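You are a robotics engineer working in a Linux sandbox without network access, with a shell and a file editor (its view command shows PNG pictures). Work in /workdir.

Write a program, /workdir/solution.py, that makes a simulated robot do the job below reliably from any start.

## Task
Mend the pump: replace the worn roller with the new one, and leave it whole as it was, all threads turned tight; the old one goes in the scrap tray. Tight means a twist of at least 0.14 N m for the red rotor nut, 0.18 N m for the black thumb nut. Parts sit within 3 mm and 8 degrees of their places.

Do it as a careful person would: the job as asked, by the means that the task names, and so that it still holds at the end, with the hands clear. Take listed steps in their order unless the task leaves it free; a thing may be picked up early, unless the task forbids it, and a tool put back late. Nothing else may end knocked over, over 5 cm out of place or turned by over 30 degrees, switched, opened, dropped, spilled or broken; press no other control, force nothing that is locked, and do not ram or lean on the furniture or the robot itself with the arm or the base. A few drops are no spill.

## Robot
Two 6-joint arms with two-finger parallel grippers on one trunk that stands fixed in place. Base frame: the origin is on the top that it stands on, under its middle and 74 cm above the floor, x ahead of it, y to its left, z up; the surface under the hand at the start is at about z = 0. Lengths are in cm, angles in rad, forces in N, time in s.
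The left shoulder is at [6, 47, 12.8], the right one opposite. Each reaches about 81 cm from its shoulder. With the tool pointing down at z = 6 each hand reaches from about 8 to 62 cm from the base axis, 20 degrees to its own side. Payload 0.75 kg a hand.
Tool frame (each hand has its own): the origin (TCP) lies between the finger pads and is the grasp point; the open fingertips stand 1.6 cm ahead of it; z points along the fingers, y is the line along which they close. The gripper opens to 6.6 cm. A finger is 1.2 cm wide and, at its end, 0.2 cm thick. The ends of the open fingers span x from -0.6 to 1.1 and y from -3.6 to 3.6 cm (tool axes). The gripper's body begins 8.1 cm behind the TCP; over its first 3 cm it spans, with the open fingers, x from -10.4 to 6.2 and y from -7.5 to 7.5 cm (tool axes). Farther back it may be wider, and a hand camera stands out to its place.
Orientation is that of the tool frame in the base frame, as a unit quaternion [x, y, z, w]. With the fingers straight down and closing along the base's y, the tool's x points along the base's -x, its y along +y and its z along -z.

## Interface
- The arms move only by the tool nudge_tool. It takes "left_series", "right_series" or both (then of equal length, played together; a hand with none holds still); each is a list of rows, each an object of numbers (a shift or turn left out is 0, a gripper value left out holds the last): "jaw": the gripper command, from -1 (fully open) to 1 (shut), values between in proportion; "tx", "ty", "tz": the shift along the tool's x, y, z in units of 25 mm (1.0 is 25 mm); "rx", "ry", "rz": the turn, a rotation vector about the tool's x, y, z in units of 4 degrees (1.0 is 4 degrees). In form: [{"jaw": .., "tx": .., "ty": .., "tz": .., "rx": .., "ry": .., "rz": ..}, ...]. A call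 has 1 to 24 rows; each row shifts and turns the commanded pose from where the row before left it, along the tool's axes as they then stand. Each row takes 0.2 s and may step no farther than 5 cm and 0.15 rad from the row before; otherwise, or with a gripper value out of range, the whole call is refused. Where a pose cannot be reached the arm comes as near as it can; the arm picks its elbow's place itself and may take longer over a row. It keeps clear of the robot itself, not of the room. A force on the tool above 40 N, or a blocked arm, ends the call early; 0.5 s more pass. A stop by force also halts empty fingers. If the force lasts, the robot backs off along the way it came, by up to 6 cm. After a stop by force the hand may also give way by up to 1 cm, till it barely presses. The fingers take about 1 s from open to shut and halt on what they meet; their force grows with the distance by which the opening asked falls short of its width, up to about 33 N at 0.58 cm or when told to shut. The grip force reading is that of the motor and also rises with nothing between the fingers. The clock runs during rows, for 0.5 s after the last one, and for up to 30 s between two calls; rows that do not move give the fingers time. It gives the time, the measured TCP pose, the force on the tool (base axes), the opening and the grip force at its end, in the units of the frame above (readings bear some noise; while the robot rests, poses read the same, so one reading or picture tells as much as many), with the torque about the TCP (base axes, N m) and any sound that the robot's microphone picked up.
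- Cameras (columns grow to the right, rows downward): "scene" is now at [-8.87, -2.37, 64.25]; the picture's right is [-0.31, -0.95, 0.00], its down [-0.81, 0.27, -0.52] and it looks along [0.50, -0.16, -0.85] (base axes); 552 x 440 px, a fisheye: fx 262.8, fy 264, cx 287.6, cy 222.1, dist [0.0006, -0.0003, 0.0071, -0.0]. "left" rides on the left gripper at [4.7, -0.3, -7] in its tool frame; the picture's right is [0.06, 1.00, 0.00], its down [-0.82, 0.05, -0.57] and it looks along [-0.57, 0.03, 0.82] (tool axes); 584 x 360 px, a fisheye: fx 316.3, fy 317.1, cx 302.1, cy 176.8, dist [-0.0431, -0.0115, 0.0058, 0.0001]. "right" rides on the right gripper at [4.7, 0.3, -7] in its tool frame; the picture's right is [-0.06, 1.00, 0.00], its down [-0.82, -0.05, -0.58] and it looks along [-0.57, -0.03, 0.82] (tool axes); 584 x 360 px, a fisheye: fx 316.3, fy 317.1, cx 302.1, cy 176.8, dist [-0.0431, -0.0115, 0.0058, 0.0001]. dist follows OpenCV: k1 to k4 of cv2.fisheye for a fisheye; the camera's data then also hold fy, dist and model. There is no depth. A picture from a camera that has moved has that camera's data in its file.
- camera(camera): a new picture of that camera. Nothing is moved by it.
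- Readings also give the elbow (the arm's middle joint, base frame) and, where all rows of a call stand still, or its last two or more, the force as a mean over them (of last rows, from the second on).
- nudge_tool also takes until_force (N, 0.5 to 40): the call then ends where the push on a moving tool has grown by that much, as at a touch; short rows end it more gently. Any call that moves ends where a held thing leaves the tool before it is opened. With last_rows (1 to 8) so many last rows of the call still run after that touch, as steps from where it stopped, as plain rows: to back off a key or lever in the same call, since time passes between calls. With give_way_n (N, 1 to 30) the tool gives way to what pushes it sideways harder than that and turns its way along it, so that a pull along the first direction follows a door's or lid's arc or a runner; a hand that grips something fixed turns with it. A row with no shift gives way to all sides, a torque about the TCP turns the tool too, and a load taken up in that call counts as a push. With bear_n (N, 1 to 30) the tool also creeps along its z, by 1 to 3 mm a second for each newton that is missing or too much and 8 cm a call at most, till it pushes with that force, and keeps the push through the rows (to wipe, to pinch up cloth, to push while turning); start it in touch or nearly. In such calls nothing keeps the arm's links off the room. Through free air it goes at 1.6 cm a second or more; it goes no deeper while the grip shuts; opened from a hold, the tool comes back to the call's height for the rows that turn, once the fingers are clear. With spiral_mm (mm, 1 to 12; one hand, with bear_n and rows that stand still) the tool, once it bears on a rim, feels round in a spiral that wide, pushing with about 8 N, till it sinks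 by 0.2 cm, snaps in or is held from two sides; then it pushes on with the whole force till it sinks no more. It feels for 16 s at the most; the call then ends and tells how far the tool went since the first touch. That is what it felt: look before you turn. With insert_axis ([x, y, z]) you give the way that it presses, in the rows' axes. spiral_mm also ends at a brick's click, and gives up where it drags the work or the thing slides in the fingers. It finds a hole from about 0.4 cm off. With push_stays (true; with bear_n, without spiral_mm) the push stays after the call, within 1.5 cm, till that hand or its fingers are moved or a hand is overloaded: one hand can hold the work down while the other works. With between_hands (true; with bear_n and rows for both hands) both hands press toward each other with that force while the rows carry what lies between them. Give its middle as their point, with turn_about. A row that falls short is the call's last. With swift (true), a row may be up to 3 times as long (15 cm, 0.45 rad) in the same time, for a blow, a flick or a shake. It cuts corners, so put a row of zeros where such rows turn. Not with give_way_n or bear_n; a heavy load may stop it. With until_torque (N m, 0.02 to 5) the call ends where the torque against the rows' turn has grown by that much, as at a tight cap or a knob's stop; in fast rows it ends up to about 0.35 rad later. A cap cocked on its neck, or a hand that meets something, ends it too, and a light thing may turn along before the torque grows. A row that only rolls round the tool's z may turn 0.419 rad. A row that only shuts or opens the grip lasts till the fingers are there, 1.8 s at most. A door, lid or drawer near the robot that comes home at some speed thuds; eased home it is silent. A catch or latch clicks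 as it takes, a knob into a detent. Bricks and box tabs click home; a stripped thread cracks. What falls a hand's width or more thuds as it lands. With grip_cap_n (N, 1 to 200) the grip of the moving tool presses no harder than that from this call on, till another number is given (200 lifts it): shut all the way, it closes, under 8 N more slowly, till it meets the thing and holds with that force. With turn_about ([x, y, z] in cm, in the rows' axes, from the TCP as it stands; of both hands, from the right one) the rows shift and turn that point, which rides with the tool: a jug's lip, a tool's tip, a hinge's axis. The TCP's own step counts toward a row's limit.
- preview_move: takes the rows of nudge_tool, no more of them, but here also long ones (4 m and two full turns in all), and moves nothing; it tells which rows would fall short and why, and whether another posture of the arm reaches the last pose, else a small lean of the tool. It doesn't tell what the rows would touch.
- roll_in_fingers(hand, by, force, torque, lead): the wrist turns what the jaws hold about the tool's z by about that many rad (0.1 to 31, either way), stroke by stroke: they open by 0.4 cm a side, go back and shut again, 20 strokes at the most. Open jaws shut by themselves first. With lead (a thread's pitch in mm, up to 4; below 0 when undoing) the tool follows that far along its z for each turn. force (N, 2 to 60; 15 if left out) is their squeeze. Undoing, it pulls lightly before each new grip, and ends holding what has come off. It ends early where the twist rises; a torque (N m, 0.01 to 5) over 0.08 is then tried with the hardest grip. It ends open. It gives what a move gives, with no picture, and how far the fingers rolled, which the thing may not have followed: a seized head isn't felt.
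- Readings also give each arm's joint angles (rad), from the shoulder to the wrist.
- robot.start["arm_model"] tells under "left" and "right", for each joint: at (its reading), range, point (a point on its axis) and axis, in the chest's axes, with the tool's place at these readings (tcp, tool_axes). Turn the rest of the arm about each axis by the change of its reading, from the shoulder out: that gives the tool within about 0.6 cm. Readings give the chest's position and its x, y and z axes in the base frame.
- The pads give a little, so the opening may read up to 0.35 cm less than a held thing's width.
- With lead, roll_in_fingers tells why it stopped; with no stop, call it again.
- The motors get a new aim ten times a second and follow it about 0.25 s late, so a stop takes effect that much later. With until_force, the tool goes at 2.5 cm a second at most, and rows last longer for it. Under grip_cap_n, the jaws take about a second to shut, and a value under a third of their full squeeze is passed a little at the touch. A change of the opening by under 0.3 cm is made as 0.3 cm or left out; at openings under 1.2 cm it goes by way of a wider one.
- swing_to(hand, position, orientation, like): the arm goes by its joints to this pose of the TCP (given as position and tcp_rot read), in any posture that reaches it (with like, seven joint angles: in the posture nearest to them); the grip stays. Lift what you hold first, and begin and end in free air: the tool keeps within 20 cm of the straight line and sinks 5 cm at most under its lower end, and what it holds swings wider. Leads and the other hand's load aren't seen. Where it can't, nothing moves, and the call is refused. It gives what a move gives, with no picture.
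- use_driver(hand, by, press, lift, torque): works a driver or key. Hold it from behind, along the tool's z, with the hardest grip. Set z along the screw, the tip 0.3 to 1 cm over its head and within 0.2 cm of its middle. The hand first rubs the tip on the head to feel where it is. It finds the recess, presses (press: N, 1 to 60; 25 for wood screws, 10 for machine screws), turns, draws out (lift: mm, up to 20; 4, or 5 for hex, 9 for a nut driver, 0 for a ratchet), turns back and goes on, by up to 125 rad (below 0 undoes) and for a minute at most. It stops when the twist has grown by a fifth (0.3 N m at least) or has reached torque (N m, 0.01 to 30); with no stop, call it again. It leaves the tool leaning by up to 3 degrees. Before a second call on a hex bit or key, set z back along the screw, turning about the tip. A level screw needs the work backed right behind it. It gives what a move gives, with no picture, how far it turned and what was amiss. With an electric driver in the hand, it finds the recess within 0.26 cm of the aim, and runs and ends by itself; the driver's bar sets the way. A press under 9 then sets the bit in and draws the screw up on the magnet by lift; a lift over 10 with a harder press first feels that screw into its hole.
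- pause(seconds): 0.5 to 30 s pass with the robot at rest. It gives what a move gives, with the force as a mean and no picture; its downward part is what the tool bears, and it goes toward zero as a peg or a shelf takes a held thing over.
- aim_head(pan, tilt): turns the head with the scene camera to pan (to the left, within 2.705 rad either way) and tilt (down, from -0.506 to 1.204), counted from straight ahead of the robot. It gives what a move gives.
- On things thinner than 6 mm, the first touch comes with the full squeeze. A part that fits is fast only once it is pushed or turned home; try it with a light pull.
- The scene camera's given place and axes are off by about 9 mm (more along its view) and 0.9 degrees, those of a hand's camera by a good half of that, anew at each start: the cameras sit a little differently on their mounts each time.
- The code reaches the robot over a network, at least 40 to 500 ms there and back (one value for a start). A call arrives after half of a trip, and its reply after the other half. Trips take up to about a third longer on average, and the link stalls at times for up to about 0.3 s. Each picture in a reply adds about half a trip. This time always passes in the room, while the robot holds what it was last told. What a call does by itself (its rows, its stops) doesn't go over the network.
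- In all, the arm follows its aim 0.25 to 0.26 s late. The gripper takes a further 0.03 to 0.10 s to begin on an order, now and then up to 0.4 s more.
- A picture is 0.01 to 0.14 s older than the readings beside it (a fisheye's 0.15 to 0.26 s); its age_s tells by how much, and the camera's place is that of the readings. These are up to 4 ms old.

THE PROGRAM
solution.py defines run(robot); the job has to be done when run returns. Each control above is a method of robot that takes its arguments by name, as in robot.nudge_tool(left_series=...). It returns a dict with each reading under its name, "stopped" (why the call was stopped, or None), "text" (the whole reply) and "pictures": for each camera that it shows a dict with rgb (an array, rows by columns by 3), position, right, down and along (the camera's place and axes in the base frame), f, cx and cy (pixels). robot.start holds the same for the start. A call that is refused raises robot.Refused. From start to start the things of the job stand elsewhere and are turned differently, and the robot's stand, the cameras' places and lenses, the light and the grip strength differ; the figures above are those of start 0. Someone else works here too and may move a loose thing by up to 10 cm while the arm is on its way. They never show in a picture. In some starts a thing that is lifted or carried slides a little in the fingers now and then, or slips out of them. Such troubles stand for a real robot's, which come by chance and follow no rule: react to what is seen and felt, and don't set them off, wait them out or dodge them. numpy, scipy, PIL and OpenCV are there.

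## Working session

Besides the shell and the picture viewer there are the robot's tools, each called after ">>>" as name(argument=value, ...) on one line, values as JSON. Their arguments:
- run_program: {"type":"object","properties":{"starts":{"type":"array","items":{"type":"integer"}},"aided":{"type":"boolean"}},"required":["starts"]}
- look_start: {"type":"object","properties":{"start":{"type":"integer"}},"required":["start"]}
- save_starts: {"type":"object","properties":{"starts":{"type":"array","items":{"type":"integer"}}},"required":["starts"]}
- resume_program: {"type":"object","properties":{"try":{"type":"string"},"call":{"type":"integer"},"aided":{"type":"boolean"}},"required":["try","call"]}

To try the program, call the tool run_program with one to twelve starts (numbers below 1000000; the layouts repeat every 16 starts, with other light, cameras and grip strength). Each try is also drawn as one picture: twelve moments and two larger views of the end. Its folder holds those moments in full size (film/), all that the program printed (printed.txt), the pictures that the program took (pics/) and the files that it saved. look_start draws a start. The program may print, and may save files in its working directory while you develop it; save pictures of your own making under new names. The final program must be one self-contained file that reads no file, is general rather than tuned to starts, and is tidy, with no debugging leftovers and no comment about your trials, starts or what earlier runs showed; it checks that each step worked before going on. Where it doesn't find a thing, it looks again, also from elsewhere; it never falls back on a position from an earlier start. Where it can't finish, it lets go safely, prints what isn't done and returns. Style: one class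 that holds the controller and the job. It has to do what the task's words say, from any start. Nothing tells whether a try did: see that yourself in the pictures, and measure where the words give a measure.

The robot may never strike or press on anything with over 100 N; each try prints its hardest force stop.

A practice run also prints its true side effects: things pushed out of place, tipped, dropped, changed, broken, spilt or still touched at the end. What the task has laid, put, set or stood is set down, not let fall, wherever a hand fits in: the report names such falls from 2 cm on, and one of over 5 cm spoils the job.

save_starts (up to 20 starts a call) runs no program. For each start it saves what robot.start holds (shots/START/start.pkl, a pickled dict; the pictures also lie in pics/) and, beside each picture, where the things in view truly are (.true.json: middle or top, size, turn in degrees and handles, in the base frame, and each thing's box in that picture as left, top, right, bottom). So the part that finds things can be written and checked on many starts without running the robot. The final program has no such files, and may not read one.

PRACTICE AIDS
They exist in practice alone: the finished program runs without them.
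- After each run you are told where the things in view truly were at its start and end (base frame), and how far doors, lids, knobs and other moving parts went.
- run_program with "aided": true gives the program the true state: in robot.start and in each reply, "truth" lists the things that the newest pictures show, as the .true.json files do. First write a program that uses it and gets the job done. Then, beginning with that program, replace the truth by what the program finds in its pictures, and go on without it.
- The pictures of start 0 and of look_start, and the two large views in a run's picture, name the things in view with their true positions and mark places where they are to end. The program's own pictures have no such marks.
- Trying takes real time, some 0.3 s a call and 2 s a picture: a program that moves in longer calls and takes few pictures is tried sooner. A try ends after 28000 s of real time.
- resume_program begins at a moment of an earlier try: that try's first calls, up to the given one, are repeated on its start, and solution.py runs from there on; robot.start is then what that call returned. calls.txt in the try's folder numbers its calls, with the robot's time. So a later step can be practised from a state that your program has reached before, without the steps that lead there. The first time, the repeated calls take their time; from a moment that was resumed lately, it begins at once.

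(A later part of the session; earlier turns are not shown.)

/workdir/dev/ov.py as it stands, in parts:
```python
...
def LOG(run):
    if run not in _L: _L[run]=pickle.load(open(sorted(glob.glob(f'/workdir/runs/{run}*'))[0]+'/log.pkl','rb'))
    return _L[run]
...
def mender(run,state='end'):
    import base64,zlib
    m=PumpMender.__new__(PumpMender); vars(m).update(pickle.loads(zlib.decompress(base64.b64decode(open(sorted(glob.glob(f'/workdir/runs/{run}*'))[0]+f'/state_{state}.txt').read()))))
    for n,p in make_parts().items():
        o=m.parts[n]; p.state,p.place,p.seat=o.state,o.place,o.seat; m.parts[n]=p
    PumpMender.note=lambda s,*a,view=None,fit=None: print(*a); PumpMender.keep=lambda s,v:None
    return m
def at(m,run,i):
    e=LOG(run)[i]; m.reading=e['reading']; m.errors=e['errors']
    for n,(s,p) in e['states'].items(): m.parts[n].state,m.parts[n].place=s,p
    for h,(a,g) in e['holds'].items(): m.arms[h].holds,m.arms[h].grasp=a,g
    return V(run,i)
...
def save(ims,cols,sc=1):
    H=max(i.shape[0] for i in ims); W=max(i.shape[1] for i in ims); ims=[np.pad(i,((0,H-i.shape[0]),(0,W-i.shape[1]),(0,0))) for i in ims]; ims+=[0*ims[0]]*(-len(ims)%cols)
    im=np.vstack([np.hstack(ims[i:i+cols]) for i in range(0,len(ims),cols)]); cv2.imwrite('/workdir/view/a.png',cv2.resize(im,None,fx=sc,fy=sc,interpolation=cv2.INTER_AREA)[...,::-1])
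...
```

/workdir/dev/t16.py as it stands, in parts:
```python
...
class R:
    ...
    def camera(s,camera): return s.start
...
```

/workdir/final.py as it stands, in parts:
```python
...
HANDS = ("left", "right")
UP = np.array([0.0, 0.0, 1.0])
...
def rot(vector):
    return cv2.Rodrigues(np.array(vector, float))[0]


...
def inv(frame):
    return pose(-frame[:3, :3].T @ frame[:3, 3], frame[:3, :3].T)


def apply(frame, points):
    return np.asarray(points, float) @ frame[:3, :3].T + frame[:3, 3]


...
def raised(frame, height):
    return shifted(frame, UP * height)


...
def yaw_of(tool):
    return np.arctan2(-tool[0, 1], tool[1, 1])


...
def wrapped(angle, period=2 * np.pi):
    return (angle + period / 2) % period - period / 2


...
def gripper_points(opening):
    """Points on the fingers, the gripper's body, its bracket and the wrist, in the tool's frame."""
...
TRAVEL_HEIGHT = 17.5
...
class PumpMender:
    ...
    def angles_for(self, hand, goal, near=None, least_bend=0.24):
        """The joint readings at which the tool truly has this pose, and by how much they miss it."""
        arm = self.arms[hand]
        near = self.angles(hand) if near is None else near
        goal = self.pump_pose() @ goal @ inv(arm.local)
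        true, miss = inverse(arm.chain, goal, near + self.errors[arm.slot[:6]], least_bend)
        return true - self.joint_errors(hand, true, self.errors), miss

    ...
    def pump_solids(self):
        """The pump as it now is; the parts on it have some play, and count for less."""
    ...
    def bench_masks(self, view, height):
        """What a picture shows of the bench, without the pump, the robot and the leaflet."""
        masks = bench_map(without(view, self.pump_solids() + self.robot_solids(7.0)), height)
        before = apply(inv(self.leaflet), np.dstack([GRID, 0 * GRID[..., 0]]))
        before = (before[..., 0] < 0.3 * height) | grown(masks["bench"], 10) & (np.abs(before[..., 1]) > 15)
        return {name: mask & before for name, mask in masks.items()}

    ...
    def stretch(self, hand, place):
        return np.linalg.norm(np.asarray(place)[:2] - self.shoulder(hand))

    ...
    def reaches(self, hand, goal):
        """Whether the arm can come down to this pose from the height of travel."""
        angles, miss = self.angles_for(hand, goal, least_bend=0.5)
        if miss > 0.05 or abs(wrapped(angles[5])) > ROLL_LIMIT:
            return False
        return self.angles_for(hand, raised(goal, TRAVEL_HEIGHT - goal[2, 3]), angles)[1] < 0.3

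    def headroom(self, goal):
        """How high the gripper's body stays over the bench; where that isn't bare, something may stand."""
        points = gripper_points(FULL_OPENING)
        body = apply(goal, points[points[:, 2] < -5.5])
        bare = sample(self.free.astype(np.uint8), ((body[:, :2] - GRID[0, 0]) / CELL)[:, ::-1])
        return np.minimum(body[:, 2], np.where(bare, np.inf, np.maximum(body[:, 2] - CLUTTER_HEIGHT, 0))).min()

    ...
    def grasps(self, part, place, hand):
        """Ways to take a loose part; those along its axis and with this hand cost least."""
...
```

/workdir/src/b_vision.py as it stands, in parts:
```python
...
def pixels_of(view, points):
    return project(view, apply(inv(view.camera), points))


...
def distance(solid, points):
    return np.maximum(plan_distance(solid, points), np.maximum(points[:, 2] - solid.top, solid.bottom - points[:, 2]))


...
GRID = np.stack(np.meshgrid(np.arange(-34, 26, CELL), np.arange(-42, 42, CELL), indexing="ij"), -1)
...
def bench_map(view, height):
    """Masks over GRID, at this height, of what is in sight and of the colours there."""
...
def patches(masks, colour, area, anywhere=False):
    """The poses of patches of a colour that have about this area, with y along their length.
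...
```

>>> run_program(starts=[59,60,61,62,63,64,65,66,67,68,70,86], aided=true)

```text
start 59: the program ran to its end; ended at 883 s after 504 calls; force stops 0; side effects: none; picture: runs/028_start59/film.png
truly, at the start (base frame, cm): steel rotor middle [34.7, 3.0, 7.3], turned -90.0 degrees; roller middle [39.3, 18.7, 1.1], turned 130.0 degrees; blue rotor disc middle [34.7, 3.0, 8.9], turned -90.0 degrees; amber pump guard middle [34.7, 3.0, 11.7], turned -90.0 degrees; black thumb nut middle [34.7, 9.0, 13.0], turned -90.0 degrees; black thumb nut middle [34.7, -3.0, 13.0], turned -90.0 degrees; worn roller middle [32.8, 3.0, 7.3], turned -90.0 degrees; scrap tray top [21.2, -13.4, 0.4], turned 123.0 degrees; scrap tray middle [21.2, -13.4, 1.4], turned 123.0 degrees; leaflet middle [54.0, -8.2, 13.3], turned -82.0 degrees; yellow pump cylinder middle [-2.3, -13.5, 2.8], turned -86.0 degrees; filling nozzle middle [32.2, 40.2, 3.4], turned 90.0 degrees; green piston middle [37.2, 40.2, 4.0], turned 90.0 degrees; filling nozzle middle [32.2, 45.0, 3.4], turned 90.0 degrees; red piston middle [37.2, 45.0, 4.0], turned 90.0 degrees
truly, at the end (base frame, cm): steel rotor middle [34.7, 3.0, 7.3], turned -91.0 degrees; roller middle [32.9, 3.1, 7.3], turned -81.0 degrees; roller middle [34.7, 1.1, 7.3], turned -91.0 degrees; blue rotor disc middle [34.7, 3.0, 8.9], turned -91.0 degrees; amber pump guard middle [34.8, 3.0, 11.7], turned -90.0 degrees; black thumb nut middle [34.7, 9.0, 13.0], turned -139.0 degrees; black thumb nut middle [34.7, -3.0, 13.0], turned -110.0 degrees; worn roller middle [21.2, -13.9, 1.5], turned 168.0 degrees; scrap tray top [21.2, -13.4, 0.4], turned 123.0 degrees; filling nozzle middle [32.2, 40.2, 3.4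], turned 90.0 degrees; green piston middle [37.2, 40.2, 4.0], turned 90.0 degrees; filling nozzle middle [32.2, 45.0, 3.4], turned 90.0 degrees; red piston middle [37.2, 45.0, 4.0], turned 90.0 degrees; grey parts block middle [34.7, 45.0, 1.4], turned -90.0 degrees; filling nozzle middle [32.2, 49.8, 3.4], turned 90.0 degrees; yellow piston middle [37.2, 49.8, 4.0], turned 90.0 degrees
The pump is mended.

start 60: the program ran to its end; ended at 834 s after 389 calls; force stops 0; side effects: none; picture: runs/028_start60/film.png
truly, at the start (base frame, cm): steel rotor middle [29.7, -2.0, 7.3], turned -90.0 degrees; roller middle [29.0, -16.5, 1.1], turned -167.0 degrees; blue rotor disc middle [29.7, -2.0, 8.9], turned -90.0 degrees; amber pump guard middle [29.7, -2.0, 11.7], turned -90.0 degrees; black thumb nut middle [29.7, 4.0, 13.0], turned -90.0 degrees; black thumb nut middle [29.7, -8.0, 13.0], turned -90.0 degrees; worn roller middle [27.8, -2.0, 7.3], turned -90.0 degrees; scrap tray top [23.1, -26.8, 0.4], turned -12.0 degrees; scrap tray middle [23.1, -26.8, 1.4], turned -12.0 degrees; leaflet middle [49.8, -13.3, 13.3], turned -83.0 degrees; filling nozzle middle [27.2, 35.2, 3.4], turned 90.0 degrees; green piston middle [32.2, 35.2, 4.0], turned 90.0 degrees; filling nozzle middle [27.2, 40.0, 3.4], turned 90.0 degrees; red piston middle [32.2, 40.0, 4.0], turned 90.0 degrees; yellow pump cylinder middle [-7.3, -18.5, 2.8], turned -86.0 degrees; grey parts block middle [29.7, 40.0, 1.4], turned -90.0 degrees
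truly, at the end (base frame, cm): steel rotor middle [29.7, -2.0, 7.3], turned -89.0 degrees; roller middle [27.8, -2.0, 7.3], turned -91.0 degrees; blue rotor disc middle [29.7, -1.9, 8.9], turned -90.0 degrees; amber pump guard middle [29.7, -1.9, 11.7], turned -90.0 degrees; black thumb nut middle [29.7, 4.0, 13.0], turned 67.0 degrees; black thumb nut middle [29.7, -8.0, 13.0], turned 65.0 degrees; worn roller middle [23.2, -26.9, 1.5], turned -30.0 degrees; scrap tray top [23.1, -26.8, 0.4], turned -12.0 degrees; green piston middle [32.2, 35.2, 4.0], turned 90.0 degrees; filling nozzle middle [27.2, 35.2, 3.4], turned 90.0 degrees; red piston middle [32.2, 40.0, 4.0], turned 90.0 degrees; filling nozzle middle [27.2, 40.0, 3.4], turned 90.0 degrees; yellow piston middle [32.2, 44.8, 4.0], turned 90.0 degrees; filling nozzle middle [27.2, 44.8, 3.4], turned 90.0 degrees; grey parts block middle [29.7, 40.0, 1.4], turned -90.0 degrees; scrap tray middle [23.1, -26.8, 1.4], turned -12.0 degrees
The pump is mended.

start 61: the program ran to its end; ended at 478 s after 216 calls; force stops 0; side effects: none; picture: runs/028_start61/film.png
truly, at the start (base frame, cm): steel rotor middle [34.7, 3.0, 7.3], turned -90.0 degrees; roller middle [44.5, 2.1, 1.1], turned 138.0 degrees; blue rotor disc middle [34.7, 3.0, 8.9], turned -90.0 degrees; amber pump guard middle [34.7, 3.0, 11.7], turned -90.0 degrees; black thumb nut middle [34.7, 9.0, 13.0], turned -90.0 degrees; black thumb nut middle [34.7, -3.0, 13.0], turned -90.0 degrees; worn roller middle [32.8, 3.0, 7.3], turned -90.0 degrees; scrap tray top [18.3, -7.2, 0.4], turned -68.0 degrees; scrap tray middle [18.3, -7.2, 1.4], turned -68.0 degrees; filling nozzle middle [32.2, 40.2, 3.4], turned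 90.0 degrees; green piston middle [37.2, 40.2, 4.0], turned 90.0 degrees; leaflet middle [58.6, 3.0, 13.3], turned -90.0 degrees; filling nozzle middle [32.2, 45.0, 3.4], turned 90.0 degrees; red piston middle [37.2, 45.0, 4.0], turned 90.0 degrees; yellow pump cylinder middle [-2.3, -13.5, 2.8], turned -86.0 degrees; grey parts block middle [34.7, 45.0, 1.4], turned -90.0 degrees
truly, at the end (base frame, cm): steel rotor middle [34.7, 3.0, 7.3], turned -92.0 degrees; roller middle [44.5, 2.1, 1.1], turned 138.0 degrees; roller middle [34.6, 1.1, 7.3], turned -92.0 degrees; roller middle [36.6, 2.9, 7.3], turned -92.0 degrees; roller middle [34.7, 4.9, 7.3], turned -92.0 degrees; blue rotor disc middle [28.8, 25.7, 0.4], turned -90.0 degrees; amber pump guard middle [18.8, 10.9, 0.4], turned -90.0 degrees; red rotor nut middle [34.7, 19.9, 0.9], turned -36.0 degrees; black thumb nut middle [27.7, 17.0, 0.9], turned 101.0 degrees; black thumb nut middle [34.9, -14.0, 0.9], turned 62.0 degrees; worn roller middle [18.3, -7.4, 1.5], turned 113.0 degrees; scrap tray top [18.3, -7.2, 0.4], turned -68.0 degrees; filling nozzle middle [32.2, 40.2, 3.4], turned 90.0 degrees; green piston middle [37.2, 40.2, 4.0], turned 90.0 degrees; filling nozzle middle [32.2, 45.0, 3.4], turned 90.0 degrees; red piston middle [37.2, 45.0, 4.0], turned 90.0 degrees
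fit the new roller: the fingers can't get at the new roller
fit the new roller: the fingers can't get at the new roller
fit the new roller: the fingers can't get at the new roller
fit the new roller: the fingers can't get at the new roller
fit the new roller: the fingers can't get at the new roller
Not done: fit the new roller; fit the disc; fit the rotor nut; fit the guard; fit the right thumb nut; fit the left thumb nut; check the scrap tray

start 62: the program ran to its end; ended at 766 s after 418 calls; force stops 0; side effects: none; picture: runs/028_start62/film.png
truly, at the start (base frame, cm): steel rotor middle [34.7, -2.0, 7.3], turned -90.0 degrees; roller middle [45.1, 2.3, 1.1], turned -150.0 degrees; blue rotor disc middle [34.7, -2.0, 8.9], turned -90.0 degrees; amber pump guard middle [34.7, -2.0, 11.7], turned -90.0 degrees; black thumb nut middle [34.7, 4.0, 13.0], turned -90.0 degrees; black thumb nut middle [34.7, -8.0, 13.0], turned -90.0 degrees; worn roller middle [32.8, -2.0, 7.3], turned -90.0 degrees; scrap tray top [39.1, -19.8, 0.4], turned 19.0 degrees; scrap tray middle [39.1, -19.8, 1.4], turned 19.0 degrees; filling nozzle middle [32.2, 35.2, 3.4], turned 90.0 degrees; green piston middle [37.2, 35.2, 4.0], turned 90.0 degrees; leaflet middle [58.6, -2.0, 13.3], turned -90.0 degrees; filling nozzle middle [32.2, 40.0, 3.4], turned 90.0 degrees; yellow pump cylinder middle [-2.3, -18.5, 2.8], turned -86.0 degrees; red piston middle [37.2, 40.0, 4.0], turned 90.0 degrees; grey parts block middle [34.7, 40.0, 1.4], turned -90.0 degrees
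truly, at the end (base frame, cm): steel rotor middle [34.7, -1.9, 7.3], turned -89.0 degrees; roller middle [32.8, -2.0, 7.3], turned 133.0 degrees; roller middle [34.8, -3.8, 7.3], turned -89.0 degrees; blue rotor disc middle [34.7, -1.9, 8.9], turned -89.0 degrees; amber pump guard middle [34.7, -1.9, 11.7], turned -90.0 degrees; black thumb nut middle [34.7, 4.0, 13.0], turned 69.0 degrees; black thumb nut middle [34.7, -8.0, 13.0], turned -179.0 degrees; worn roller middle [39.4, -19.7, 1.5], turned -154.0 degrees; scrap tray top [39.1, -19.8, 0.4], turned 19.0 degrees; filling nozzle middle [32.2, 35.2, 3.4], turned 90.0 degrees; green piston middle [37.2, 35.2, 4.0], turned 90.0 degrees; filling nozzle middle [32.2, 40.0, 3.4], turned 90.0 degrees; red piston middle [37.2, 40.0, 4.0], turned 90.0 degrees; filling nozzle middle [32.2, 44.8, 3.4], turned 90.0 degrees; yellow piston middle [37.2, 44.8, 4.0], turned 90.0 degrees; grey parts block middle [34.7, 40.0, 1.4], turned -90.0 degrees
The pump is mended.

start 63: the program ran to its end; ended at 777 s after 441 calls; force stops 0; side effects: none; picture: runs/028_start63/film.png
truly, at the start (base frame, cm): steel rotor middle [34.7, 3.0, 7.3], turned -90.0 degrees; roller middle [29.1, -13.8, 1.1], turned 175.0 degrees; blue rotor disc middle [34.7, 3.0, 8.9], turned -90.0 degrees; amber pump guard middle [34.7, 3.0, 11.7], turned -90.0 degrees; black thumb nut middle [34.7, 9.0, 13.0], turned -90.0 degrees; black thumb nut middle [34.7, -3.0, 13.0], turned -90.0 degrees; worn roller middle [32.8, 3.0, 7.3], turned -90.0 degrees; scrap tray top [39.2, -12.8, 0.4], turned -17.0 degrees; scrap tray middle [39.2, -12.8, 1.4], turned -17.0 degrees; filling nozzle middle [32.2, 40.2, 3.4], turned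 90.0 degrees; green piston middle [37.2, 40.2, 4.0], turned 90.0 degrees; leaflet middle [58.6, 3.0, 13.3], turned -90.0 degrees; filling nozzle middle [32.2, 45.0, 3.4], turned 90.0 degrees; red piston middle [37.2, 45.0, 4.0], turned 90.0 degrees; grey parts block middle [34.7, 45.0, 1.4], turned -90.0 degrees; purple nozzle cap middle [24.7, 45.0, 0.8], turned 90.0 degrees
truly, at the end (base frame, cm): steel rotor middle [34.7, 3.0, 7.3], turned -91.0 degrees; roller middle [32.8, 3.1, 7.3], turned -81.0 degrees; roller middle [34.7, 1.1, 7.3], turned -91.0 degrees; blue rotor disc middle [34.7, 2.9, 8.9], turned -91.0 degrees; amber pump guard middle [34.7, 3.0, 11.7], turned -90.0 degrees; black thumb nut middle [34.7, 9.0, 13.0], turned 61.0 degrees; black thumb nut middle [34.7, -3.0, 13.0], turned 180.0 degrees; worn roller middle [39.4, -12.9, 1.5], turned -152.0 degrees; scrap tray top [39.2, -12.8, 0.4], turned -17.0 degrees; filling nozzle middle [32.2, 40.2, 3.4], turned 90.0 degrees; green piston middle [37.2, 40.2, 4.0], turned 90.0 degrees; filling nozzle middle [32.2, 45.0, 3.4], turned 90.0 degrees; red piston middle [37.2, 45.0, 4.0], turned 90.0 degrees; grey parts block middle [34.7, 45.0, 1.4], turned -90.0 degrees; filling nozzle middle [32.2, 49.8, 3.4], turned 90.0 degrees; yellow piston middle [37.2, 49.8, 4.0], turned 90.0 degrees
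take off the guard: the guard slipped out of the fingers
The pump is mended.

start 64: the program ran to its end; ended at 824 s after 480 calls; force stops 0; side effects: none; picture: runs/028_start64/film.png
truly, at the start (base frame, cm): steel rotor middle [29.7, 3.0, 7.3], turned -90.0 degrees; roller middle [38.5, -5.6, 1.1], turned 44.0 degrees; blue rotor disc middle [29.7, 3.0, 8.9], turned -90.0 degrees; amber pump guard middle [29.7, 3.0, 11.7], turned -90.0 degrees; black thumb nut middle [29.7, 9.0, 13.0], turned -90.0 degrees; black thumb nut middle [29.7, -3.0, 13.0], turned -90.0 degrees; worn roller middle [27.8, 3.0, 7.3], turned -90.0 degrees; scrap tray top [30.2, -16.6, 0.4], turned -41.0 degrees; scrap tray middle [30.2, -16.6, 1.4], turned -41.0 degrees; leaflet middle [51.5, 9.5, 13.3], turned -90.0 degrees; filling nozzle middle [27.2, 40.2, 3.4], turned 90.0 degrees; green piston middle [32.2, 40.2, 4.0], turned 90.0 degrees; yellow pump cylinder middle [-7.3, -13.5, 2.8], turned -86.0 degrees; filling nozzle middle [27.2, 45.0, 3.4], turned 90.0 degrees; red piston middle [32.2, 45.0, 4.0], turned 90.0 degrees
truly, at the end (base frame, cm): steel rotor middle [29.7, 3.0, 7.3], turned -89.0 degrees; roller middle [27.9, 2.9, 7.3], turned 136.0 degrees; blue rotor disc middle [29.7, 2.9, 8.9], turned -89.0 degrees; amber pump guard middle [29.7, 3.0, 11.7], turned -90.0 degrees; black thumb nut middle [29.7, 9.0, 13.0], turned -81.0 degrees; black thumb nut middle [29.7, -3.0, 13.0], turned 159.0 degrees; worn roller middle [30.6, -16.4, 1.5], turned -85.0 degrees; scrap tray top [30.2, -16.6, 0.4], turned -41.0 degrees; green piston middle [32.2, 40.2, 4.0], turned 90.0 degrees; filling nozzle middle [27.2, 40.2, 3.4], turned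 90.0 degrees; red piston middle [32.2, 45.0, 4.0], turned 90.0 degrees; filling nozzle middle [27.2, 45.0, 3.4], turned 90.0 degrees; yellow piston middle [32.2, 49.8, 4.0], turned 90.0 degrees; grey parts block middle [29.7, 45.0, 1.4], turned -90.0 degrees; filling nozzle middle [27.2, 49.8, 3.4], turned 90.0 degrees; scrap tray middle [30.2, -16.6, 1.4], turned -41.0 degrees
fit the right thumb nut: the right thumb nut is no longer where it was
The pump is mended.

start 65: the program ran to its end; ended at 813 s after 389 calls; force stops 0; side effects: none; picture: runs/028_start65/film.png
truly, at the start (base frame, cm): steel rotor middle [29.7, -7.0, 7.3], turned -90.0 degrees; roller middle [8.6, -7.2, 1.1], turned -86.0 degrees; blue rotor disc middle [29.7, -7.0, 8.9], turned -90.0 degrees; amber pump guard middle [29.7, -7.0, 11.7], turned -90.0 degrees; black thumb nut middle [29.7, -1.0, 13.0], turned -90.0 degrees; black thumb nut middle [29.7, -13.0, 13.0], turned -90.0 degrees; scrap tray top [31.8, -25.9, 0.4], turned -110.0 degrees; yellow piston middle [32.2, 39.8, 4.0], turned 90.0 degrees; leaflet middle [53.5, 59.0, 13.3], turned -90.0 degrees; red piston middle [32.2, 35.0, 4.0], turned 90.0 degrees; filling nozzle middle [27.2, 39.8, 3.4], turned 90.0 degrees; scrap tray middle [31.8, -25.9, 1.4], turned -110.0 degrees; filling nozzle middle [27.2, 35.0, 3.4], turned 90.0 degrees; green piston middle [32.2, 30.2, 4.0], turned 90.0 degrees; grey parts block middle [29.7, 35.0, 1.4], turned -90.0 degrees; filling nozzle middle [27.2, 30.2, 3.4], turned 90.0 degrees
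truly, at the end (base frame, cm): steel rotor middle [29.7, -7.0, 7.3], turned -91.0 degrees; roller middle [27.9, -6.9, 7.3], turned -57.0 degrees; blue rotor disc middle [29.8, -7.0, 8.9], turned -91.0 degrees; amber pump guard middle [29.7, -6.9, 11.7], turned -90.0 degrees; black thumb nut middle [29.7, -1.0, 13.0], turned 171.0 degrees; black thumb nut middle [29.7, -13.0, 13.0], turned -175.0 degrees; worn roller middle [32.0, -26.2, 1.5], turned -105.0 degrees; scrap tray top [31.9, -25.9, 0.4], turned -110.0 degrees; green piston middle [32.2, 30.2, 4.0], turned 90.0 degrees; red piston middle [32.2, 35.0, 4.0], turned 90.0 degrees; filling nozzle middle [27.2, 35.0, 3.4], turned 90.0 degrees; yellow piston middle [32.2, 39.8, 4.0], turned 90.0 degrees; filling nozzle middle [27.2, 39.8, 3.4], turned 90.0 degrees; grey parts block middle [29.7, 35.0, 1.4], turned -90.0 degrees; scrap tray middle [31.9, -25.9, 1.4], turned -110.0 degrees; purple nozzle cap middle [19.7, 35.0, 0.8], turned 90.0 degrees
The pump is mended.

start 66: the program ran to its end; ended at 889 s after 432 calls; force stops 0; side effects: none; picture: runs/028_start66/film.png
truly, at the start (base frame, cm): steel rotor middle [29.7, 3.0, 7.3], turned -90.0 degrees; roller middle [38.5, 6.0, 1.1], turned -127.0 degrees; blue rotor disc middle [29.7, 3.0, 8.9], turned -90.0 degrees; amber pump guard middle [29.7, 3.0, 11.7], turned -90.0 degrees; black thumb nut middle [29.7, 9.0, 13.0], turned -90.0 degrees; black thumb nut middle [29.7, -3.0, 13.0], turned -90.0 degrees; worn roller middle [27.8, 3.0, 7.3], turned -90.0 degrees; scrap tray top [19.9, -13.8, 0.4], turned 153.0 degrees; scrap tray middle [19.9, -13.8, 1.4], turned 153.0 degrees; leaflet middle [52.2, 3.7, 13.3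], turned -89.0 degrees; green piston middle [32.2, 40.2, 4.0], turned 90.0 degrees; filling nozzle middle [27.2, 40.2, 3.4], turned 90.0 degrees; red piston middle [32.2, 45.0, 4.0], turned 90.0 degrees; filling nozzle middle [27.2, 45.0, 3.4], turned 90.0 degrees; grey parts block middle [29.7, 45.0, 1.4], turned -90.0 degrees; yellow piston middle [32.2, 49.8, 4.0], turned 90.0 degrees
truly, at the end (base frame, cm): steel rotor middle [29.7, 3.0, 7.3], turned -89.0 degrees; roller middle [27.8, 2.9, 7.3], turned 38.0 degrees; roller middle [29.7, 1.1, 7.3], turned -89.0 degrees; blue rotor disc middle [29.7, 3.0, 8.9], turned -90.0 degrees; amber pump guard middle [29.7, 3.0, 11.7], turned -90.0 degrees; black thumb nut middle [29.7, 9.0, 13.0], turned -5.0 degrees; black thumb nut middle [29.7, -3.0, 13.0], turned 172.0 degrees; worn roller middle [19.7, -13.9, 1.5], turned -88.0 degrees; scrap tray top [19.9, -13.8, 0.4], turned 153.0 degrees; green piston middle [32.2, 40.2, 4.0], turned 90.0 degrees; filling nozzle middle [27.2, 40.2, 3.4], turned 90.0 degrees; red piston middle [32.2, 45.0, 4.0], turned 90.0 degrees; filling nozzle middle [27.2, 45.0, 3.4], turned 90.0 degrees; yellow piston middle [32.2, 49.8, 4.0], turned 90.0 degrees; grey parts block middle [29.7, 45.0, 1.4], turned -90.0 degrees; filling nozzle middle [27.2, 49.8, 3.4], turned 90.0 degrees
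The pump is mended.

start 67: the program ran to its end; ended at 817 s after 422 calls; force stops 0; side effects: none; picture: runs/028_start67/film.png
truly, at the start (base frame, cm): steel rotor middle [29.7, 3.0, 7.3], turned -90.0 degrees; roller middle [20.8, 6.4, 1.1], turned 77.0 degrees; blue rotor disc middle [29.7, 3.0, 8.9], turned -90.0 degrees; amber pump guard middle [29.7, 3.0, 11.7], turned -90.0 degrees; black thumb nut middle [29.7, 9.0, 13.0], turned -90.0 degrees; black thumb nut middle [29.7, -3.0, 13.0], turned -90.0 degrees; worn roller middle [27.8, 3.0, 7.3], turned -90.0 degrees; scrap tray top [23.4, -15.1, 0.4], turned -126.0 degrees; scrap tray middle [23.4, -15.1, 1.4], turned -126.0 degrees; leaflet middle [53.6, 3.0, 13.3], turned -90.0 degrees; filling nozzle middle [27.2, 40.2, 3.4], turned 90.0 degrees; green piston middle [32.2, 40.2, 4.0], turned 90.0 degrees; filling nozzle middle [27.2, 45.0, 3.4], turned 90.0 degrees; red piston middle [32.2, 45.0, 4.0], turned 90.0 degrees; yellow pump cylinder middle [-7.3, -13.5, 2.8], turned -86.0 degrees; grey parts block middle [29.7, 45.0, 1.4], turned -90.0 degrees
truly, at the end (base frame, cm): steel rotor middle [29.7, 3.0, 7.3], turned -89.0 degrees; roller middle [27.9, 2.9, 7.3], turned -116.0 degrees; roller middle [29.8, 1.1, 7.3], turned -89.0 degrees; blue rotor disc middle [29.7, 3.0, 8.9], turned -90.0 degrees; amber pump guard middle [29.7, 3.0, 11.7], turned -90.0 degrees; black thumb nut middle [29.7, 9.0, 13.0], turned 71.0 degrees; black thumb nut middle [29.7, -3.0, 13.0], turned 143.0 degrees; worn roller middle [23.3, -15.2, 1.5], turned 69.0 degrees; scrap tray top [23.4, -15.1, 0.4], turned -126.0 degrees; green piston middle [32.2, 40.2, 4.0], turned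 90.0 degrees; filling nozzle middle [27.2, 40.2, 3.4], turned 90.0 degrees; red piston middle [32.2, 45.0, 4.0], turned 90.0 degrees; filling nozzle middle [27.2, 45.0, 3.4], turned 90.0 degrees; yellow piston middle [32.2, 49.8, 4.0], turned 90.0 degrees; grey parts block middle [29.7, 45.0, 1.4], turned -90.0 degrees; filling nozzle middle [27.2, 49.8, 3.4], turned 90.0 degrees
The pump is mended.

start 68: the program ran to its end; ended at 784 s after 420 calls; force stops 0; side effects: none; picture: runs/028_start68/film.png
truly, at the start (base frame, cm): steel rotor middle [34.7, 3.0, 7.3], turned -90.0 degrees; roller middle [18.2, -1.2, 1.1], turned 141.0 degrees; blue rotor disc middle [34.7, 3.0, 8.9], turned -90.0 degrees; amber pump guard middle [34.7, 3.0, 11.7], turned -90.0 degrees; black thumb nut middle [34.7, 9.0, 13.0], turned -90.0 degrees; black thumb nut middle [34.7, -3.0, 13.0], turned -90.0 degrees; worn roller middle [32.8, 3.0, 7.3], turned -90.0 degrees; scrap tray top [24.2, -13.1, 0.4], turned 73.0 degrees; scrap tray middle [24.2, -13.1, 1.4], turned 73.0 degrees; leaflet middle [51.9, -2.0, 13.3], turned -86.0 degrees; filling nozzle middle [32.2, 40.2, 3.4], turned 90.0 degrees; green piston middle [37.2, 40.2, 4.0], turned 90.0 degrees; filling nozzle middle [32.2, 45.0, 3.4], turned 90.0 degrees; red piston middle [37.2, 45.0, 4.0], turned 90.0 degrees; yellow pump cylinder middle [-2.3, -13.5, 2.8], turned -86.0 degrees; grey parts block middle [34.7, 45.0, 1.4], turned -90.0 degrees
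truly, at the end (base frame, cm): steel rotor middle [34.7, 3.0, 7.3], turned -89.0 degrees; roller middle [32.9, 2.9, 7.3], turned -136.0 degrees; roller middle [34.8, 1.1, 7.3], turned -89.0 degrees; blue rotor disc middle [34.7, 3.0, 8.9], turned -90.0 degrees; amber pump guard middle [34.7, 3.0, 11.7], turned -90.0 degrees; black thumb nut middle [34.7, 9.0, 13.0], turned 70.0 degrees; black thumb nut middle [34.7, -3.0, 13.0], turned -57.0 degrees; worn roller middle [24.2, -13.3, 1.5], turned 87.0 degrees; scrap tray top [24.2, -13.1, 0.4], turned 73.0 degrees; filling nozzle middle [32.2, 40.2, 3.4], turned 90.0 degrees; green piston middle [37.2, 40.2, 4.0], turned 90.0 degrees; filling nozzle middle [32.2, 45.0, 3.4], turned 90.0 degrees; red piston middle [37.2, 45.0, 4.0], turned 90.0 degrees; grey parts block middle [34.7, 45.0, 1.4], turned -90.0 degrees; filling nozzle middle [32.2, 49.8, 3.4], turned 90.0 degrees; yellow piston middle [37.2, 49.8, 4.0], turned 90.0 degrees
The pump is mended.

start 70: the program ran to its end; ended at 836 s after 411 calls; force stops 0; side effects: none; picture: runs/028_start70/film.png
truly, at the start (base frame, cm): steel rotor middle [34.7, -7.0, 7.3], turned -90.0 degrees; roller middle [35.9, -21.9, 1.1], turned -122.0 degrees; blue rotor disc middle [34.7, -7.0, 8.9], turned -90.0 degrees; amber pump guard middle [34.7, -7.0, 11.7], turned -90.0 degrees; black thumb nut middle [34.7, -1.0, 13.0], turned -90.0 degrees; black thumb nut middle [34.7, -13.0, 13.0], turned -90.0 degrees; worn roller middle [32.8, -7.0, 7.3], turned -90.0 degrees; scrap tray top [40.6, -34.5, 0.4], turned -84.0 degrees; scrap tray middle [40.6, -34.5, 1.4], turned -84.0 degrees; leaflet middle [52.5, -4.0, 13.3], turned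 -86.0 degrees; filling nozzle middle [32.2, 30.2, 3.4], turned 90.0 degrees; green piston middle [37.2, 30.2, 4.0], turned 90.0 degrees; filling nozzle middle [32.2, 35.0, 3.4], turned 90.0 degrees; red piston middle [37.2, 35.0, 4.0], turned 90.0 degrees; grey parts block middle [34.7, 35.0, 1.4], turned -90.0 degrees; purple nozzle cap middle [24.7, 35.0, 0.8], turned 90.0 degrees
truly, at the end (base frame, cm): steel rotor middle [34.7, -6.9, 7.3], turned -89.0 degrees; roller middle [32.8, -7.0, 7.3], turned -65.0 degrees; blue rotor disc middle [34.7, -6.9, 8.9], turned -90.0 degrees; amber pump guard middle [34.7, -7.0, 11.7], turned -90.0 degrees; black thumb nut middle [34.7, -1.0, 13.0], turned 171.0 degrees; black thumb nut middle [34.7, -13.0, 13.0], turned 160.0 degrees; worn roller middle [40.5, -34.5, 1.5], turned 76.0 degrees; scrap tray top [40.6, -34.5, 0.4], turned -84.0 degrees; filling nozzle middle [32.2, 30.2, 3.4], turned 90.0 degrees; green piston middle [37.2, 30.2, 4.0], turned 90.0 degrees; red piston middle [37.2, 35.0, 4.0], turned 90.0 degrees; filling nozzle middle [32.2, 39.8, 3.4], turned 90.0 degrees; yellow piston middle [37.2, 39.8, 4.0], turned 90.0 degrees; grey parts block middle [34.7, 35.0, 1.4], turned -90.0 degrees; scrap tray middle [40.6, -34.5, 1.4], turned -84.0 degrees; purple nozzle cap middle [24.7, 35.0, 0.8], turned 90.0 degrees
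The pump is mended.

start 86: the program ran to its end; ended at 714 s after 336 calls; force stops 0; side effects: none; picture: runs/028_start86/film.png
truly, at the start (base frame, cm): steel rotor middle [34.7, -7.0, 7.3], turned -90.0 degrees; roller middle [35.9, -21.9, 1.1], turned -122.0 degrees; blue rotor disc middle [34.7, -7.0, 8.9], turned -90.0 degrees; amber pump guard middle [34.7, -7.0, 11.7], turned -90.0 degrees; black thumb nut middle [34.7, -1.0, 13.0], turned -90.0 degrees; black thumb nut middle [34.7, -13.0, 13.0], turned -90.0 degrees; worn roller middle [32.8, -7.0, 7.3], turned -90.0 degrees; scrap tray top [40.6, -34.6, 0.4], turned -84.0 degrees; scrap tray middle [40.6, -34.6, 1.4], turned -84.0 degrees; leaflet middle [52.5, -4.1, 13.3], turned -86.0 degrees; filling nozzle middle [32.2, 30.2, 3.4], turned 90.0 degrees; green piston middle [37.2, 30.2, 4.0], turned 90.0 degrees; filling nozzle middle [32.2, 35.0, 3.4], turned 90.0 degrees; red piston middle [37.2, 35.0, 4.0], turned 90.0 degrees; grey parts block middle [34.7, 35.0, 1.4], turned -90.0 degrees; purple nozzle cap middle [24.7, 35.0, 0.8], turned 90.0 degrees
truly, at the end (base frame, cm): steel rotor middle [34.7, -7.0, 7.3], turned -90.0 degrees; roller middle [32.9, -7.0, 7.3], turned -62.0 degrees; roller middle [34.7, -8.9, 7.3], turned -90.0 degrees; roller middle [36.6, -7.0, 7.3], turned -90.0 degrees; blue rotor disc middle [34.7, -7.0, 8.9], turned -90.0 degrees; amber pump guard middle [20.8, -8.8, 0.4], turned -90.0 degrees; red rotor nut middle [11.4, 8.6, 0.9], turned 116.0 degrees; black thumb nut middle [22.6, 4.2, 0.9], turned 121.0 degrees; black thumb nut middle [28.8, -21.8, 0.9], turned -8.0 degrees; worn roller middle [40.4, -34.4, 1.5], turned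 84.0 degrees; scrap tray top [40.6, -34.6, 0.4], turned -84.0 degrees; filling nozzle middle [32.2, 30.2, 3.4], turned 90.0 degrees; green piston middle [37.2, 30.2, 4.0], turned 90.0 degrees; filling nozzle middle [32.2, 35.0, 3.4], turned 90.0 degrees; red piston middle [37.2, 35.0, 4.0], turned 90.0 degrees; filling nozzle middle [32.2, 39.8, 3.4], turned 90.0 degrees
fit the rotor nut: the rotor nut is no longer where it was
fit the rotor nut: the rotor nut isn't to be found
fit the rotor nut: the rotor nut isn't to be found
fit the rotor nut: the rotor nut isn't to be found
fit the rotor nut: the rotor nut isn't to be found
Not done: fit the rotor nut; fit the guard; fit the right thumb nut; fit the left thumb nut; check the scrap tray
```

```bash
cd /workdir && grep -nE '==|!!|guess|fallen|part |leaflet' runs/028_start61/out.txt | sed -n '/leaflet/p;/fit the new roller 0/,$p' | cut -c1-200 | head -24; echo; grep -nE '==|!!|guess|fallen|part |leaflet' runs/028_start86/out.txt | sed -n '/leaflet/p;/take off the rotor nut/,/take off the disc/p;/fit the rotor nut 0/,$p' | cut -c1-200 | head -70
```

```text
4:[6] leaflet (np.float64(13.718172205623194), np.float64(0.10569145214169982)) tray [-16.53 -10.47]
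205:[200] == fit the new roller 0 t 440.1
206:[205]  guess new roller [10.12 -1.09  0.  ] left
207:[207]    fallen [] upright 0.95
208:[207]    part new roller [ 9.78 -0.96 -0.08] tilt 0.2 89 0.95 #46
209:[207] !! the fingers can't get at the new roller 
210:[207] == fit the new roller 1 t 455.7
211:[207]  guess new roller [ 9.78 -0.96 -0.08] left
212:[209]    fallen [] upright 0.95
213:[209]    part new roller [ 9.79 -0.95  0.02] tilt 0.1 80 0.95 #47
214:[209] !! the fingers can't get at the new roller 
215:[209] == fit the new roller 2 t 461.4
216:[209]  guess new roller [ 9.79 -0.95  0.02] left
217:[211]    fallen [] upright 0.94
218:[211]    part new roller [ 9.8  -0.95  0.08] tilt 0.1 82 0.94 #48
219:[211] !! the fingers can't get at the new roller 
220:[211] == fit the new roller 3 t 465.2
221:[211]  guess new roller [ 9.8  -0.95  0.08] left
222:[213]    fallen [] upright 0.94
223:[213]    part new roller [ 9.86 -0.96 -0.05] tilt 0.1 82 0.94 #49
224:[213] !! the fingers can't get at the new roller 
225:[213] == fit the new roller 4 t 468.9
226:[213]  guess new roller [ 9.86 -0.96 -0.05] left
227:[215]    fallen [] upright 0.93

4:[6] leaflet (np.float64(7.932691202981637), np.float64(4.176429018236103)) tray [  5.61 -27.5 ]
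121:[110] == take off the rotor nut 0 t 271.6
124:[112]    part rotor nut [ 0.   -0.01  9.26] tilt 0.2 104 1.0 #23
152:[133]    part rotor nut [-0.03  0.12 11.47] tilt 0.5 78 0.93 [0.93 0.94] #24
154:[137]    part rotor nut [-20.16  10.04   3.82] tilt 0.1 79 0.94 [0.94 0.94] #26
158:[142] == take off the disc 0 t 366.1
277:[233] == fit the rotor nut 0 t 516.5
278:[233]  guess rotor nut [-20.11   9.98   0.  ] right
279:[235]    fallen [] upright 0.96
280:[235]    part rotor nut [-20.15   9.96   0.12] tilt 0.0 100 0.96 #59
281:[237]    part rotor nut [-20.15   9.96   0.12] tilt 0.0 0 0.0 #60
282:[237] !! the rotor nut is no longer where it was 
283:[237] == fit the rotor nut 1 t 523.7
284:[237]  guess rotor nut [-20.15   9.96   0.12] right
285:[239]    fallen [0. 0. 0.] upright 0.0
286:[239]    part rotor nut [-20.15   9.96   0.12] tilt 0.0 0 0.0 #61
287:[263] !! the rotor nut isn't to be found 
288:[263] == fit the rotor nut 2 t 574.1
289:[287] !! the rotor nut isn't to be found 
290:[287] == fit the rotor nut 3 t 619.7
291:[311] !! the rotor nut isn't to be found 
292:[311] == fit the rotor nut 4 t 665.6
293:[335] !! the rotor nut isn't to be found 
294:[335] == clear the left hand 0 t 711.4
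295:[335] == clear the right hand 0 t 711.4
```

```bash
cd /workdir && cat > dev/t32.py <<'E'
from ov import *
r='028_start86'; m=mender(r); ims=[]
for i in (59,60,62,63,64,65,66,67,68,69,70,71):
    v=at(m,r,i); im=v.raw.copy(); p=pixels_of(v,np.array([[11.4-34.7,8.6+7,0.9]]))[0]
    im[v.hidden>0]//=2
    cv2.circle(im,tuple(np.round(p).astype(int).tolist()),14,(0,255,0),1); cv2.putText(im,f'{i} {v.hand}',(5,20),0,0.7,(255,255,0),2); ims.append(im)
    M=m.bench_masks(v,0.7*1.8); near=np.linalg.norm(GRID-[11.4-34.7,15.6],axis=-1)<2
    M0=bench_map(v,1.26)
    print(i,v.hand,np.round(v.camera[:3,3],1),'seen',M['seen'][near].sum(),M0['seen'][near].sum(),'red',M['red'][near].sum(),M0['red'][near].sum(),[p[:2,3] for p in patches(M,'red',m.parts['rotor nut'].area)])
save(ims,3,0.7)
E
dev/R t32.py
```

```text
59 right [-20.3   5.   16.4] seen 202 202 red 0 0 []
60 right [-20.2   5.2  11.9] seen 106 106 red 29 30 []
62 scene [-43.2   7.4  64.2] seen 202 202 red 9 9 []
63 right [ 0.1 -3.6 25. ] seen 0 0 red 0 0 []
64 right [ -0.8 -21.7  25. ] seen 0 0 red 0 0 []
65 left [-0.3 21.4 25.5] seen 0 0 red 0 0 []
66 right [-13.8 -15.6  25.1] seen 0 0 red 0 0 []
67 left [-13.2  15.3  25.4] seen 0 0 red 0 0 []
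68 right [-20.5 -12.3  25.1] seen 34 34 red 16 16 []
69 left [-24.3  21.2  25.4] seen 58 58 red 15 15 []
70 right [ -3.9 -31.1  25. ] seen 0 0 red 0 0 []
71 scene [-43.2   7.4  64.2] seen 202 202 red 9 9 []
```

View /workdir/view/a.png

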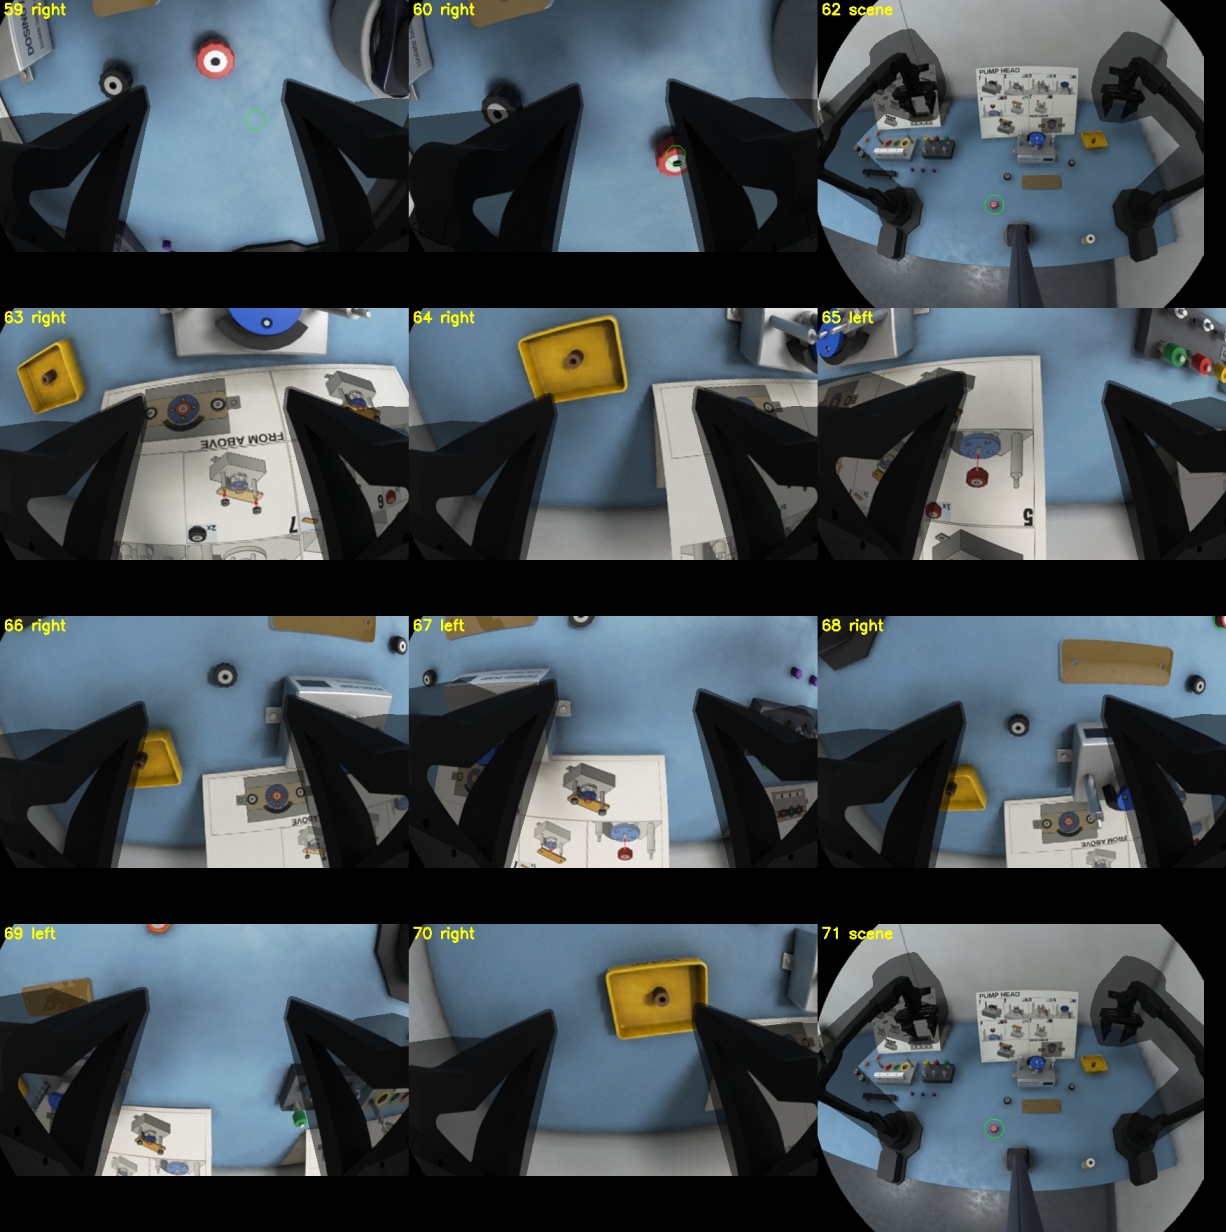

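```bash
cd /workdir && cat > dev/t33.py <<'E'
from ov import *
for r,i in (('028_start61',47),('021_start45',None)):
    m=mender(r,'end' if i else '07'); part=m.parts['new roller']
    if i: at(m,r,i)
    else:
        i=[k for k,e in enumerate(LOG(r)) if e['tag']=='fit the new roller' and e['states']['new roller'][0]=='loose' and e['states']['new roller'][1] is not None][0]; at(m,r,i)
    print(r,part.place[:3,3],m.leaflet[:2,3],m.errors[:3],[m.stretch(h,part.place[:3,3]) for h in HANDS])
    rows=[]
    for cost,h,g in m.grasps(part,part.place,'left'):
        pts=apply(g,gripper_points(3.0)); 
        pump=min(distance(s,pts).min() for s in m.pump_solids()); b=apply(inv(m.leaflet),pts); leaf=(0.87*(0.55*b[:,2]-b[:,0])).min()
        a,miss=m.angles_for(h,g,least_bend=0.5); up=m.angles_for(h,raised(g,TRAVEL_HEIGHT-g[2,3]),a)[1]
        rows.append((min(pump,leaf),h,round(np.degrees(yaw_of(g))),round(np.degrees(np.arcsin(-(rot(-UP*yaw_of(g))@g[:3,:3])[0,2]))),round(pump,2),round(leaf,2),round(m.headroom(g),1),round(miss,2),round(up,2),round(wrapped(a[5]),2),round(a[2],2),m.reaches(h,g)))
    for x in sorted(rows,key=lambda x:-x[0]+5*min(x[7]+x[8],1))[:14]: print(*x[1:])
E
dev/R t33.py; grep -A14 'fit the new roller 0' runs/021_start45/out.txt | cut -c1-200
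```

```text
028_start61 [ 9.78 -0.96 -0.08] [13.72  0.  ] [35.2   2.43 -0.  ] [np.float64(59.95470840930409), np.float64(62.18372119189421)]
left -45 -15 -0.24 2.35 0.6 0.0 0.0 0.1 1.03 True
left -90 -28 -0.25 0.05 0.0 0.0 0.0 -1.05 1.18 True
left 90 28 -0.25 0.43 0.0 0.0 0.0 2.07 1.2 True
left 90 36 -0.25 -0.15 0.0 0.0 0.0 1.86 1.32 True
right 60 -28 -0.25 2.36 0.0 0.0 0.0 -0.23 1.19 True
right 75 -28 -0.25 2.28 0.0 0.0 0.0 -0.63 1.13 True
right 90 -28 -0.25 0.08 0.2 0.0 0.0 -0.95 1.02 True
right -120 28 -0.25 2.33 0.0 0.0 0.0 2.9 1.22 True
right -105 28 -0.25 2.28 0.0 0.0 0.0 2.5 1.17 True
right -90 28 -0.25 0.46 0.0 0.0 0.0 2.17 1.05 True
right -90 36 -0.25 -0.12 0.0 0.0 0.0 1.97 1.19 True
right 75 -45 -0.25 1.29 0.0 0.0 0.0 -1.25 1.44 True
right -105 36 -0.27 2.11 0.0 0.0 0.0 2.28 1.32 True
left -30 -15 -0.32 1.99 0.6 0.0 0.0 0.41 1.0 True
021_start45 [10.01 -1.12  0.22] [13.75  0.  ] [35.25  2.48 -0.01] [np.float64(60.22495859788847), np.float64(62.23088945163088)]
left -60 -15 -0.13 2.28 0.9 0.0 0.0 -0.22 1.0 True
left -30 -15 -0.18 1.96 0.9 0.0 0.0 0.41 0.98 True
left 150 15 -0.24 2.58 1.7 0.0 0.0 -2.73 1.02 True
left -90 -28 -0.25 0.04 0.0 0.0 0.0 -1.04 1.16 True
left 90 28 -0.25 0.42 0.0 0.0 0.0 2.08 1.18 True
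left 90 36 -0.25 -0.16 0.0 0.0 0.0 1.87 1.3 True
right 60 -28 -0.25 2.33 0.0 0.0 0.0 -0.24 1.2 True
right 75 -28 -0.25 2.25 0.0 0.0 0.0 -0.64 1.14 True
right 90 -28 -0.25 0.04 0.5 0.0 0.0 -0.95 1.03 True
right -120 28 -0.25 2.3 0.0 0.0 0.0 2.89 1.24 True
right -105 28 -0.25 2.26 1.0 0.0 0.0 2.49 1.17 True
right -90 28 -0.25 0.42 0.0 0.0 0.0 2.17 1.06 True
right -120 36 -0.25 2.36 0.0 0.0 0.0 2.78 1.4 True
right -105 36 -0.25 2.07 0.5 0.0 0.0 2.28 1.33 True
[198] == fit the new roller 0 t 417.1
[202]  guess new roller [10.1  -1.06] left
[204]    part new roller [10.01 -1.12  0.22] tilt 0.2 94 0.96 #46
[206]    part new roller [ 9.83 -0.86 -0.  ] tilt 0.4 90 0.92 #47
[208]    part new roller [ 9.82 -0.82  0.02] tilt 0.4 91 0.93 #48
[208]    trim left [-2.7  0.1 -0.6] [ 0.1  0.3 -0.3] [-2.  -6.2  9.3  7.  -5.  -6.8]
[209]    trim left [-2.3 -1.  -0.1] [ 0.3 -0.4 -0.8] [ 2.  -6.2  7.3  7.8  6.2 -8.8]
[210]    trim left [-1.8 -1.4  0.2] [ 0.6 -1.  -1.2] [  5.   -6.2   7.3   9.2   8.1 -10.8]
[211]    trim left [-1.4 -1.9  0.6] [ 0.9 -1.7 -1.6] [  8.   -6.2   7.3   8.2   4.2 -10.8]
[213]   > nudge_tool left {'grip_cap_n': 200} t 438.7 at [ 9.37 -0.9   2.32] F [0.6, 0.2, 5.6] Tz 0.0 w 1.55 32.5 roll -0.232 lead [  5 -10   7   0  -5   3] 
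[215]    part new roller [ 9.51 -0.76  3.22] tilt 3.5 26 0.38 #49
[215]    part new roller [ 9.28 -1.06  3.26] tilt 2.7 53 0.95 #49
[215]    grasp [ 3.8  0.1 22.2] [-14.3  -0.2]
[218]    part new roller [ 7.07 15.    3.97] tilt 1.1 54 0.96 #51
[218]    grasp [ 3.9  0.  22.4] [-15.    0.1]
```

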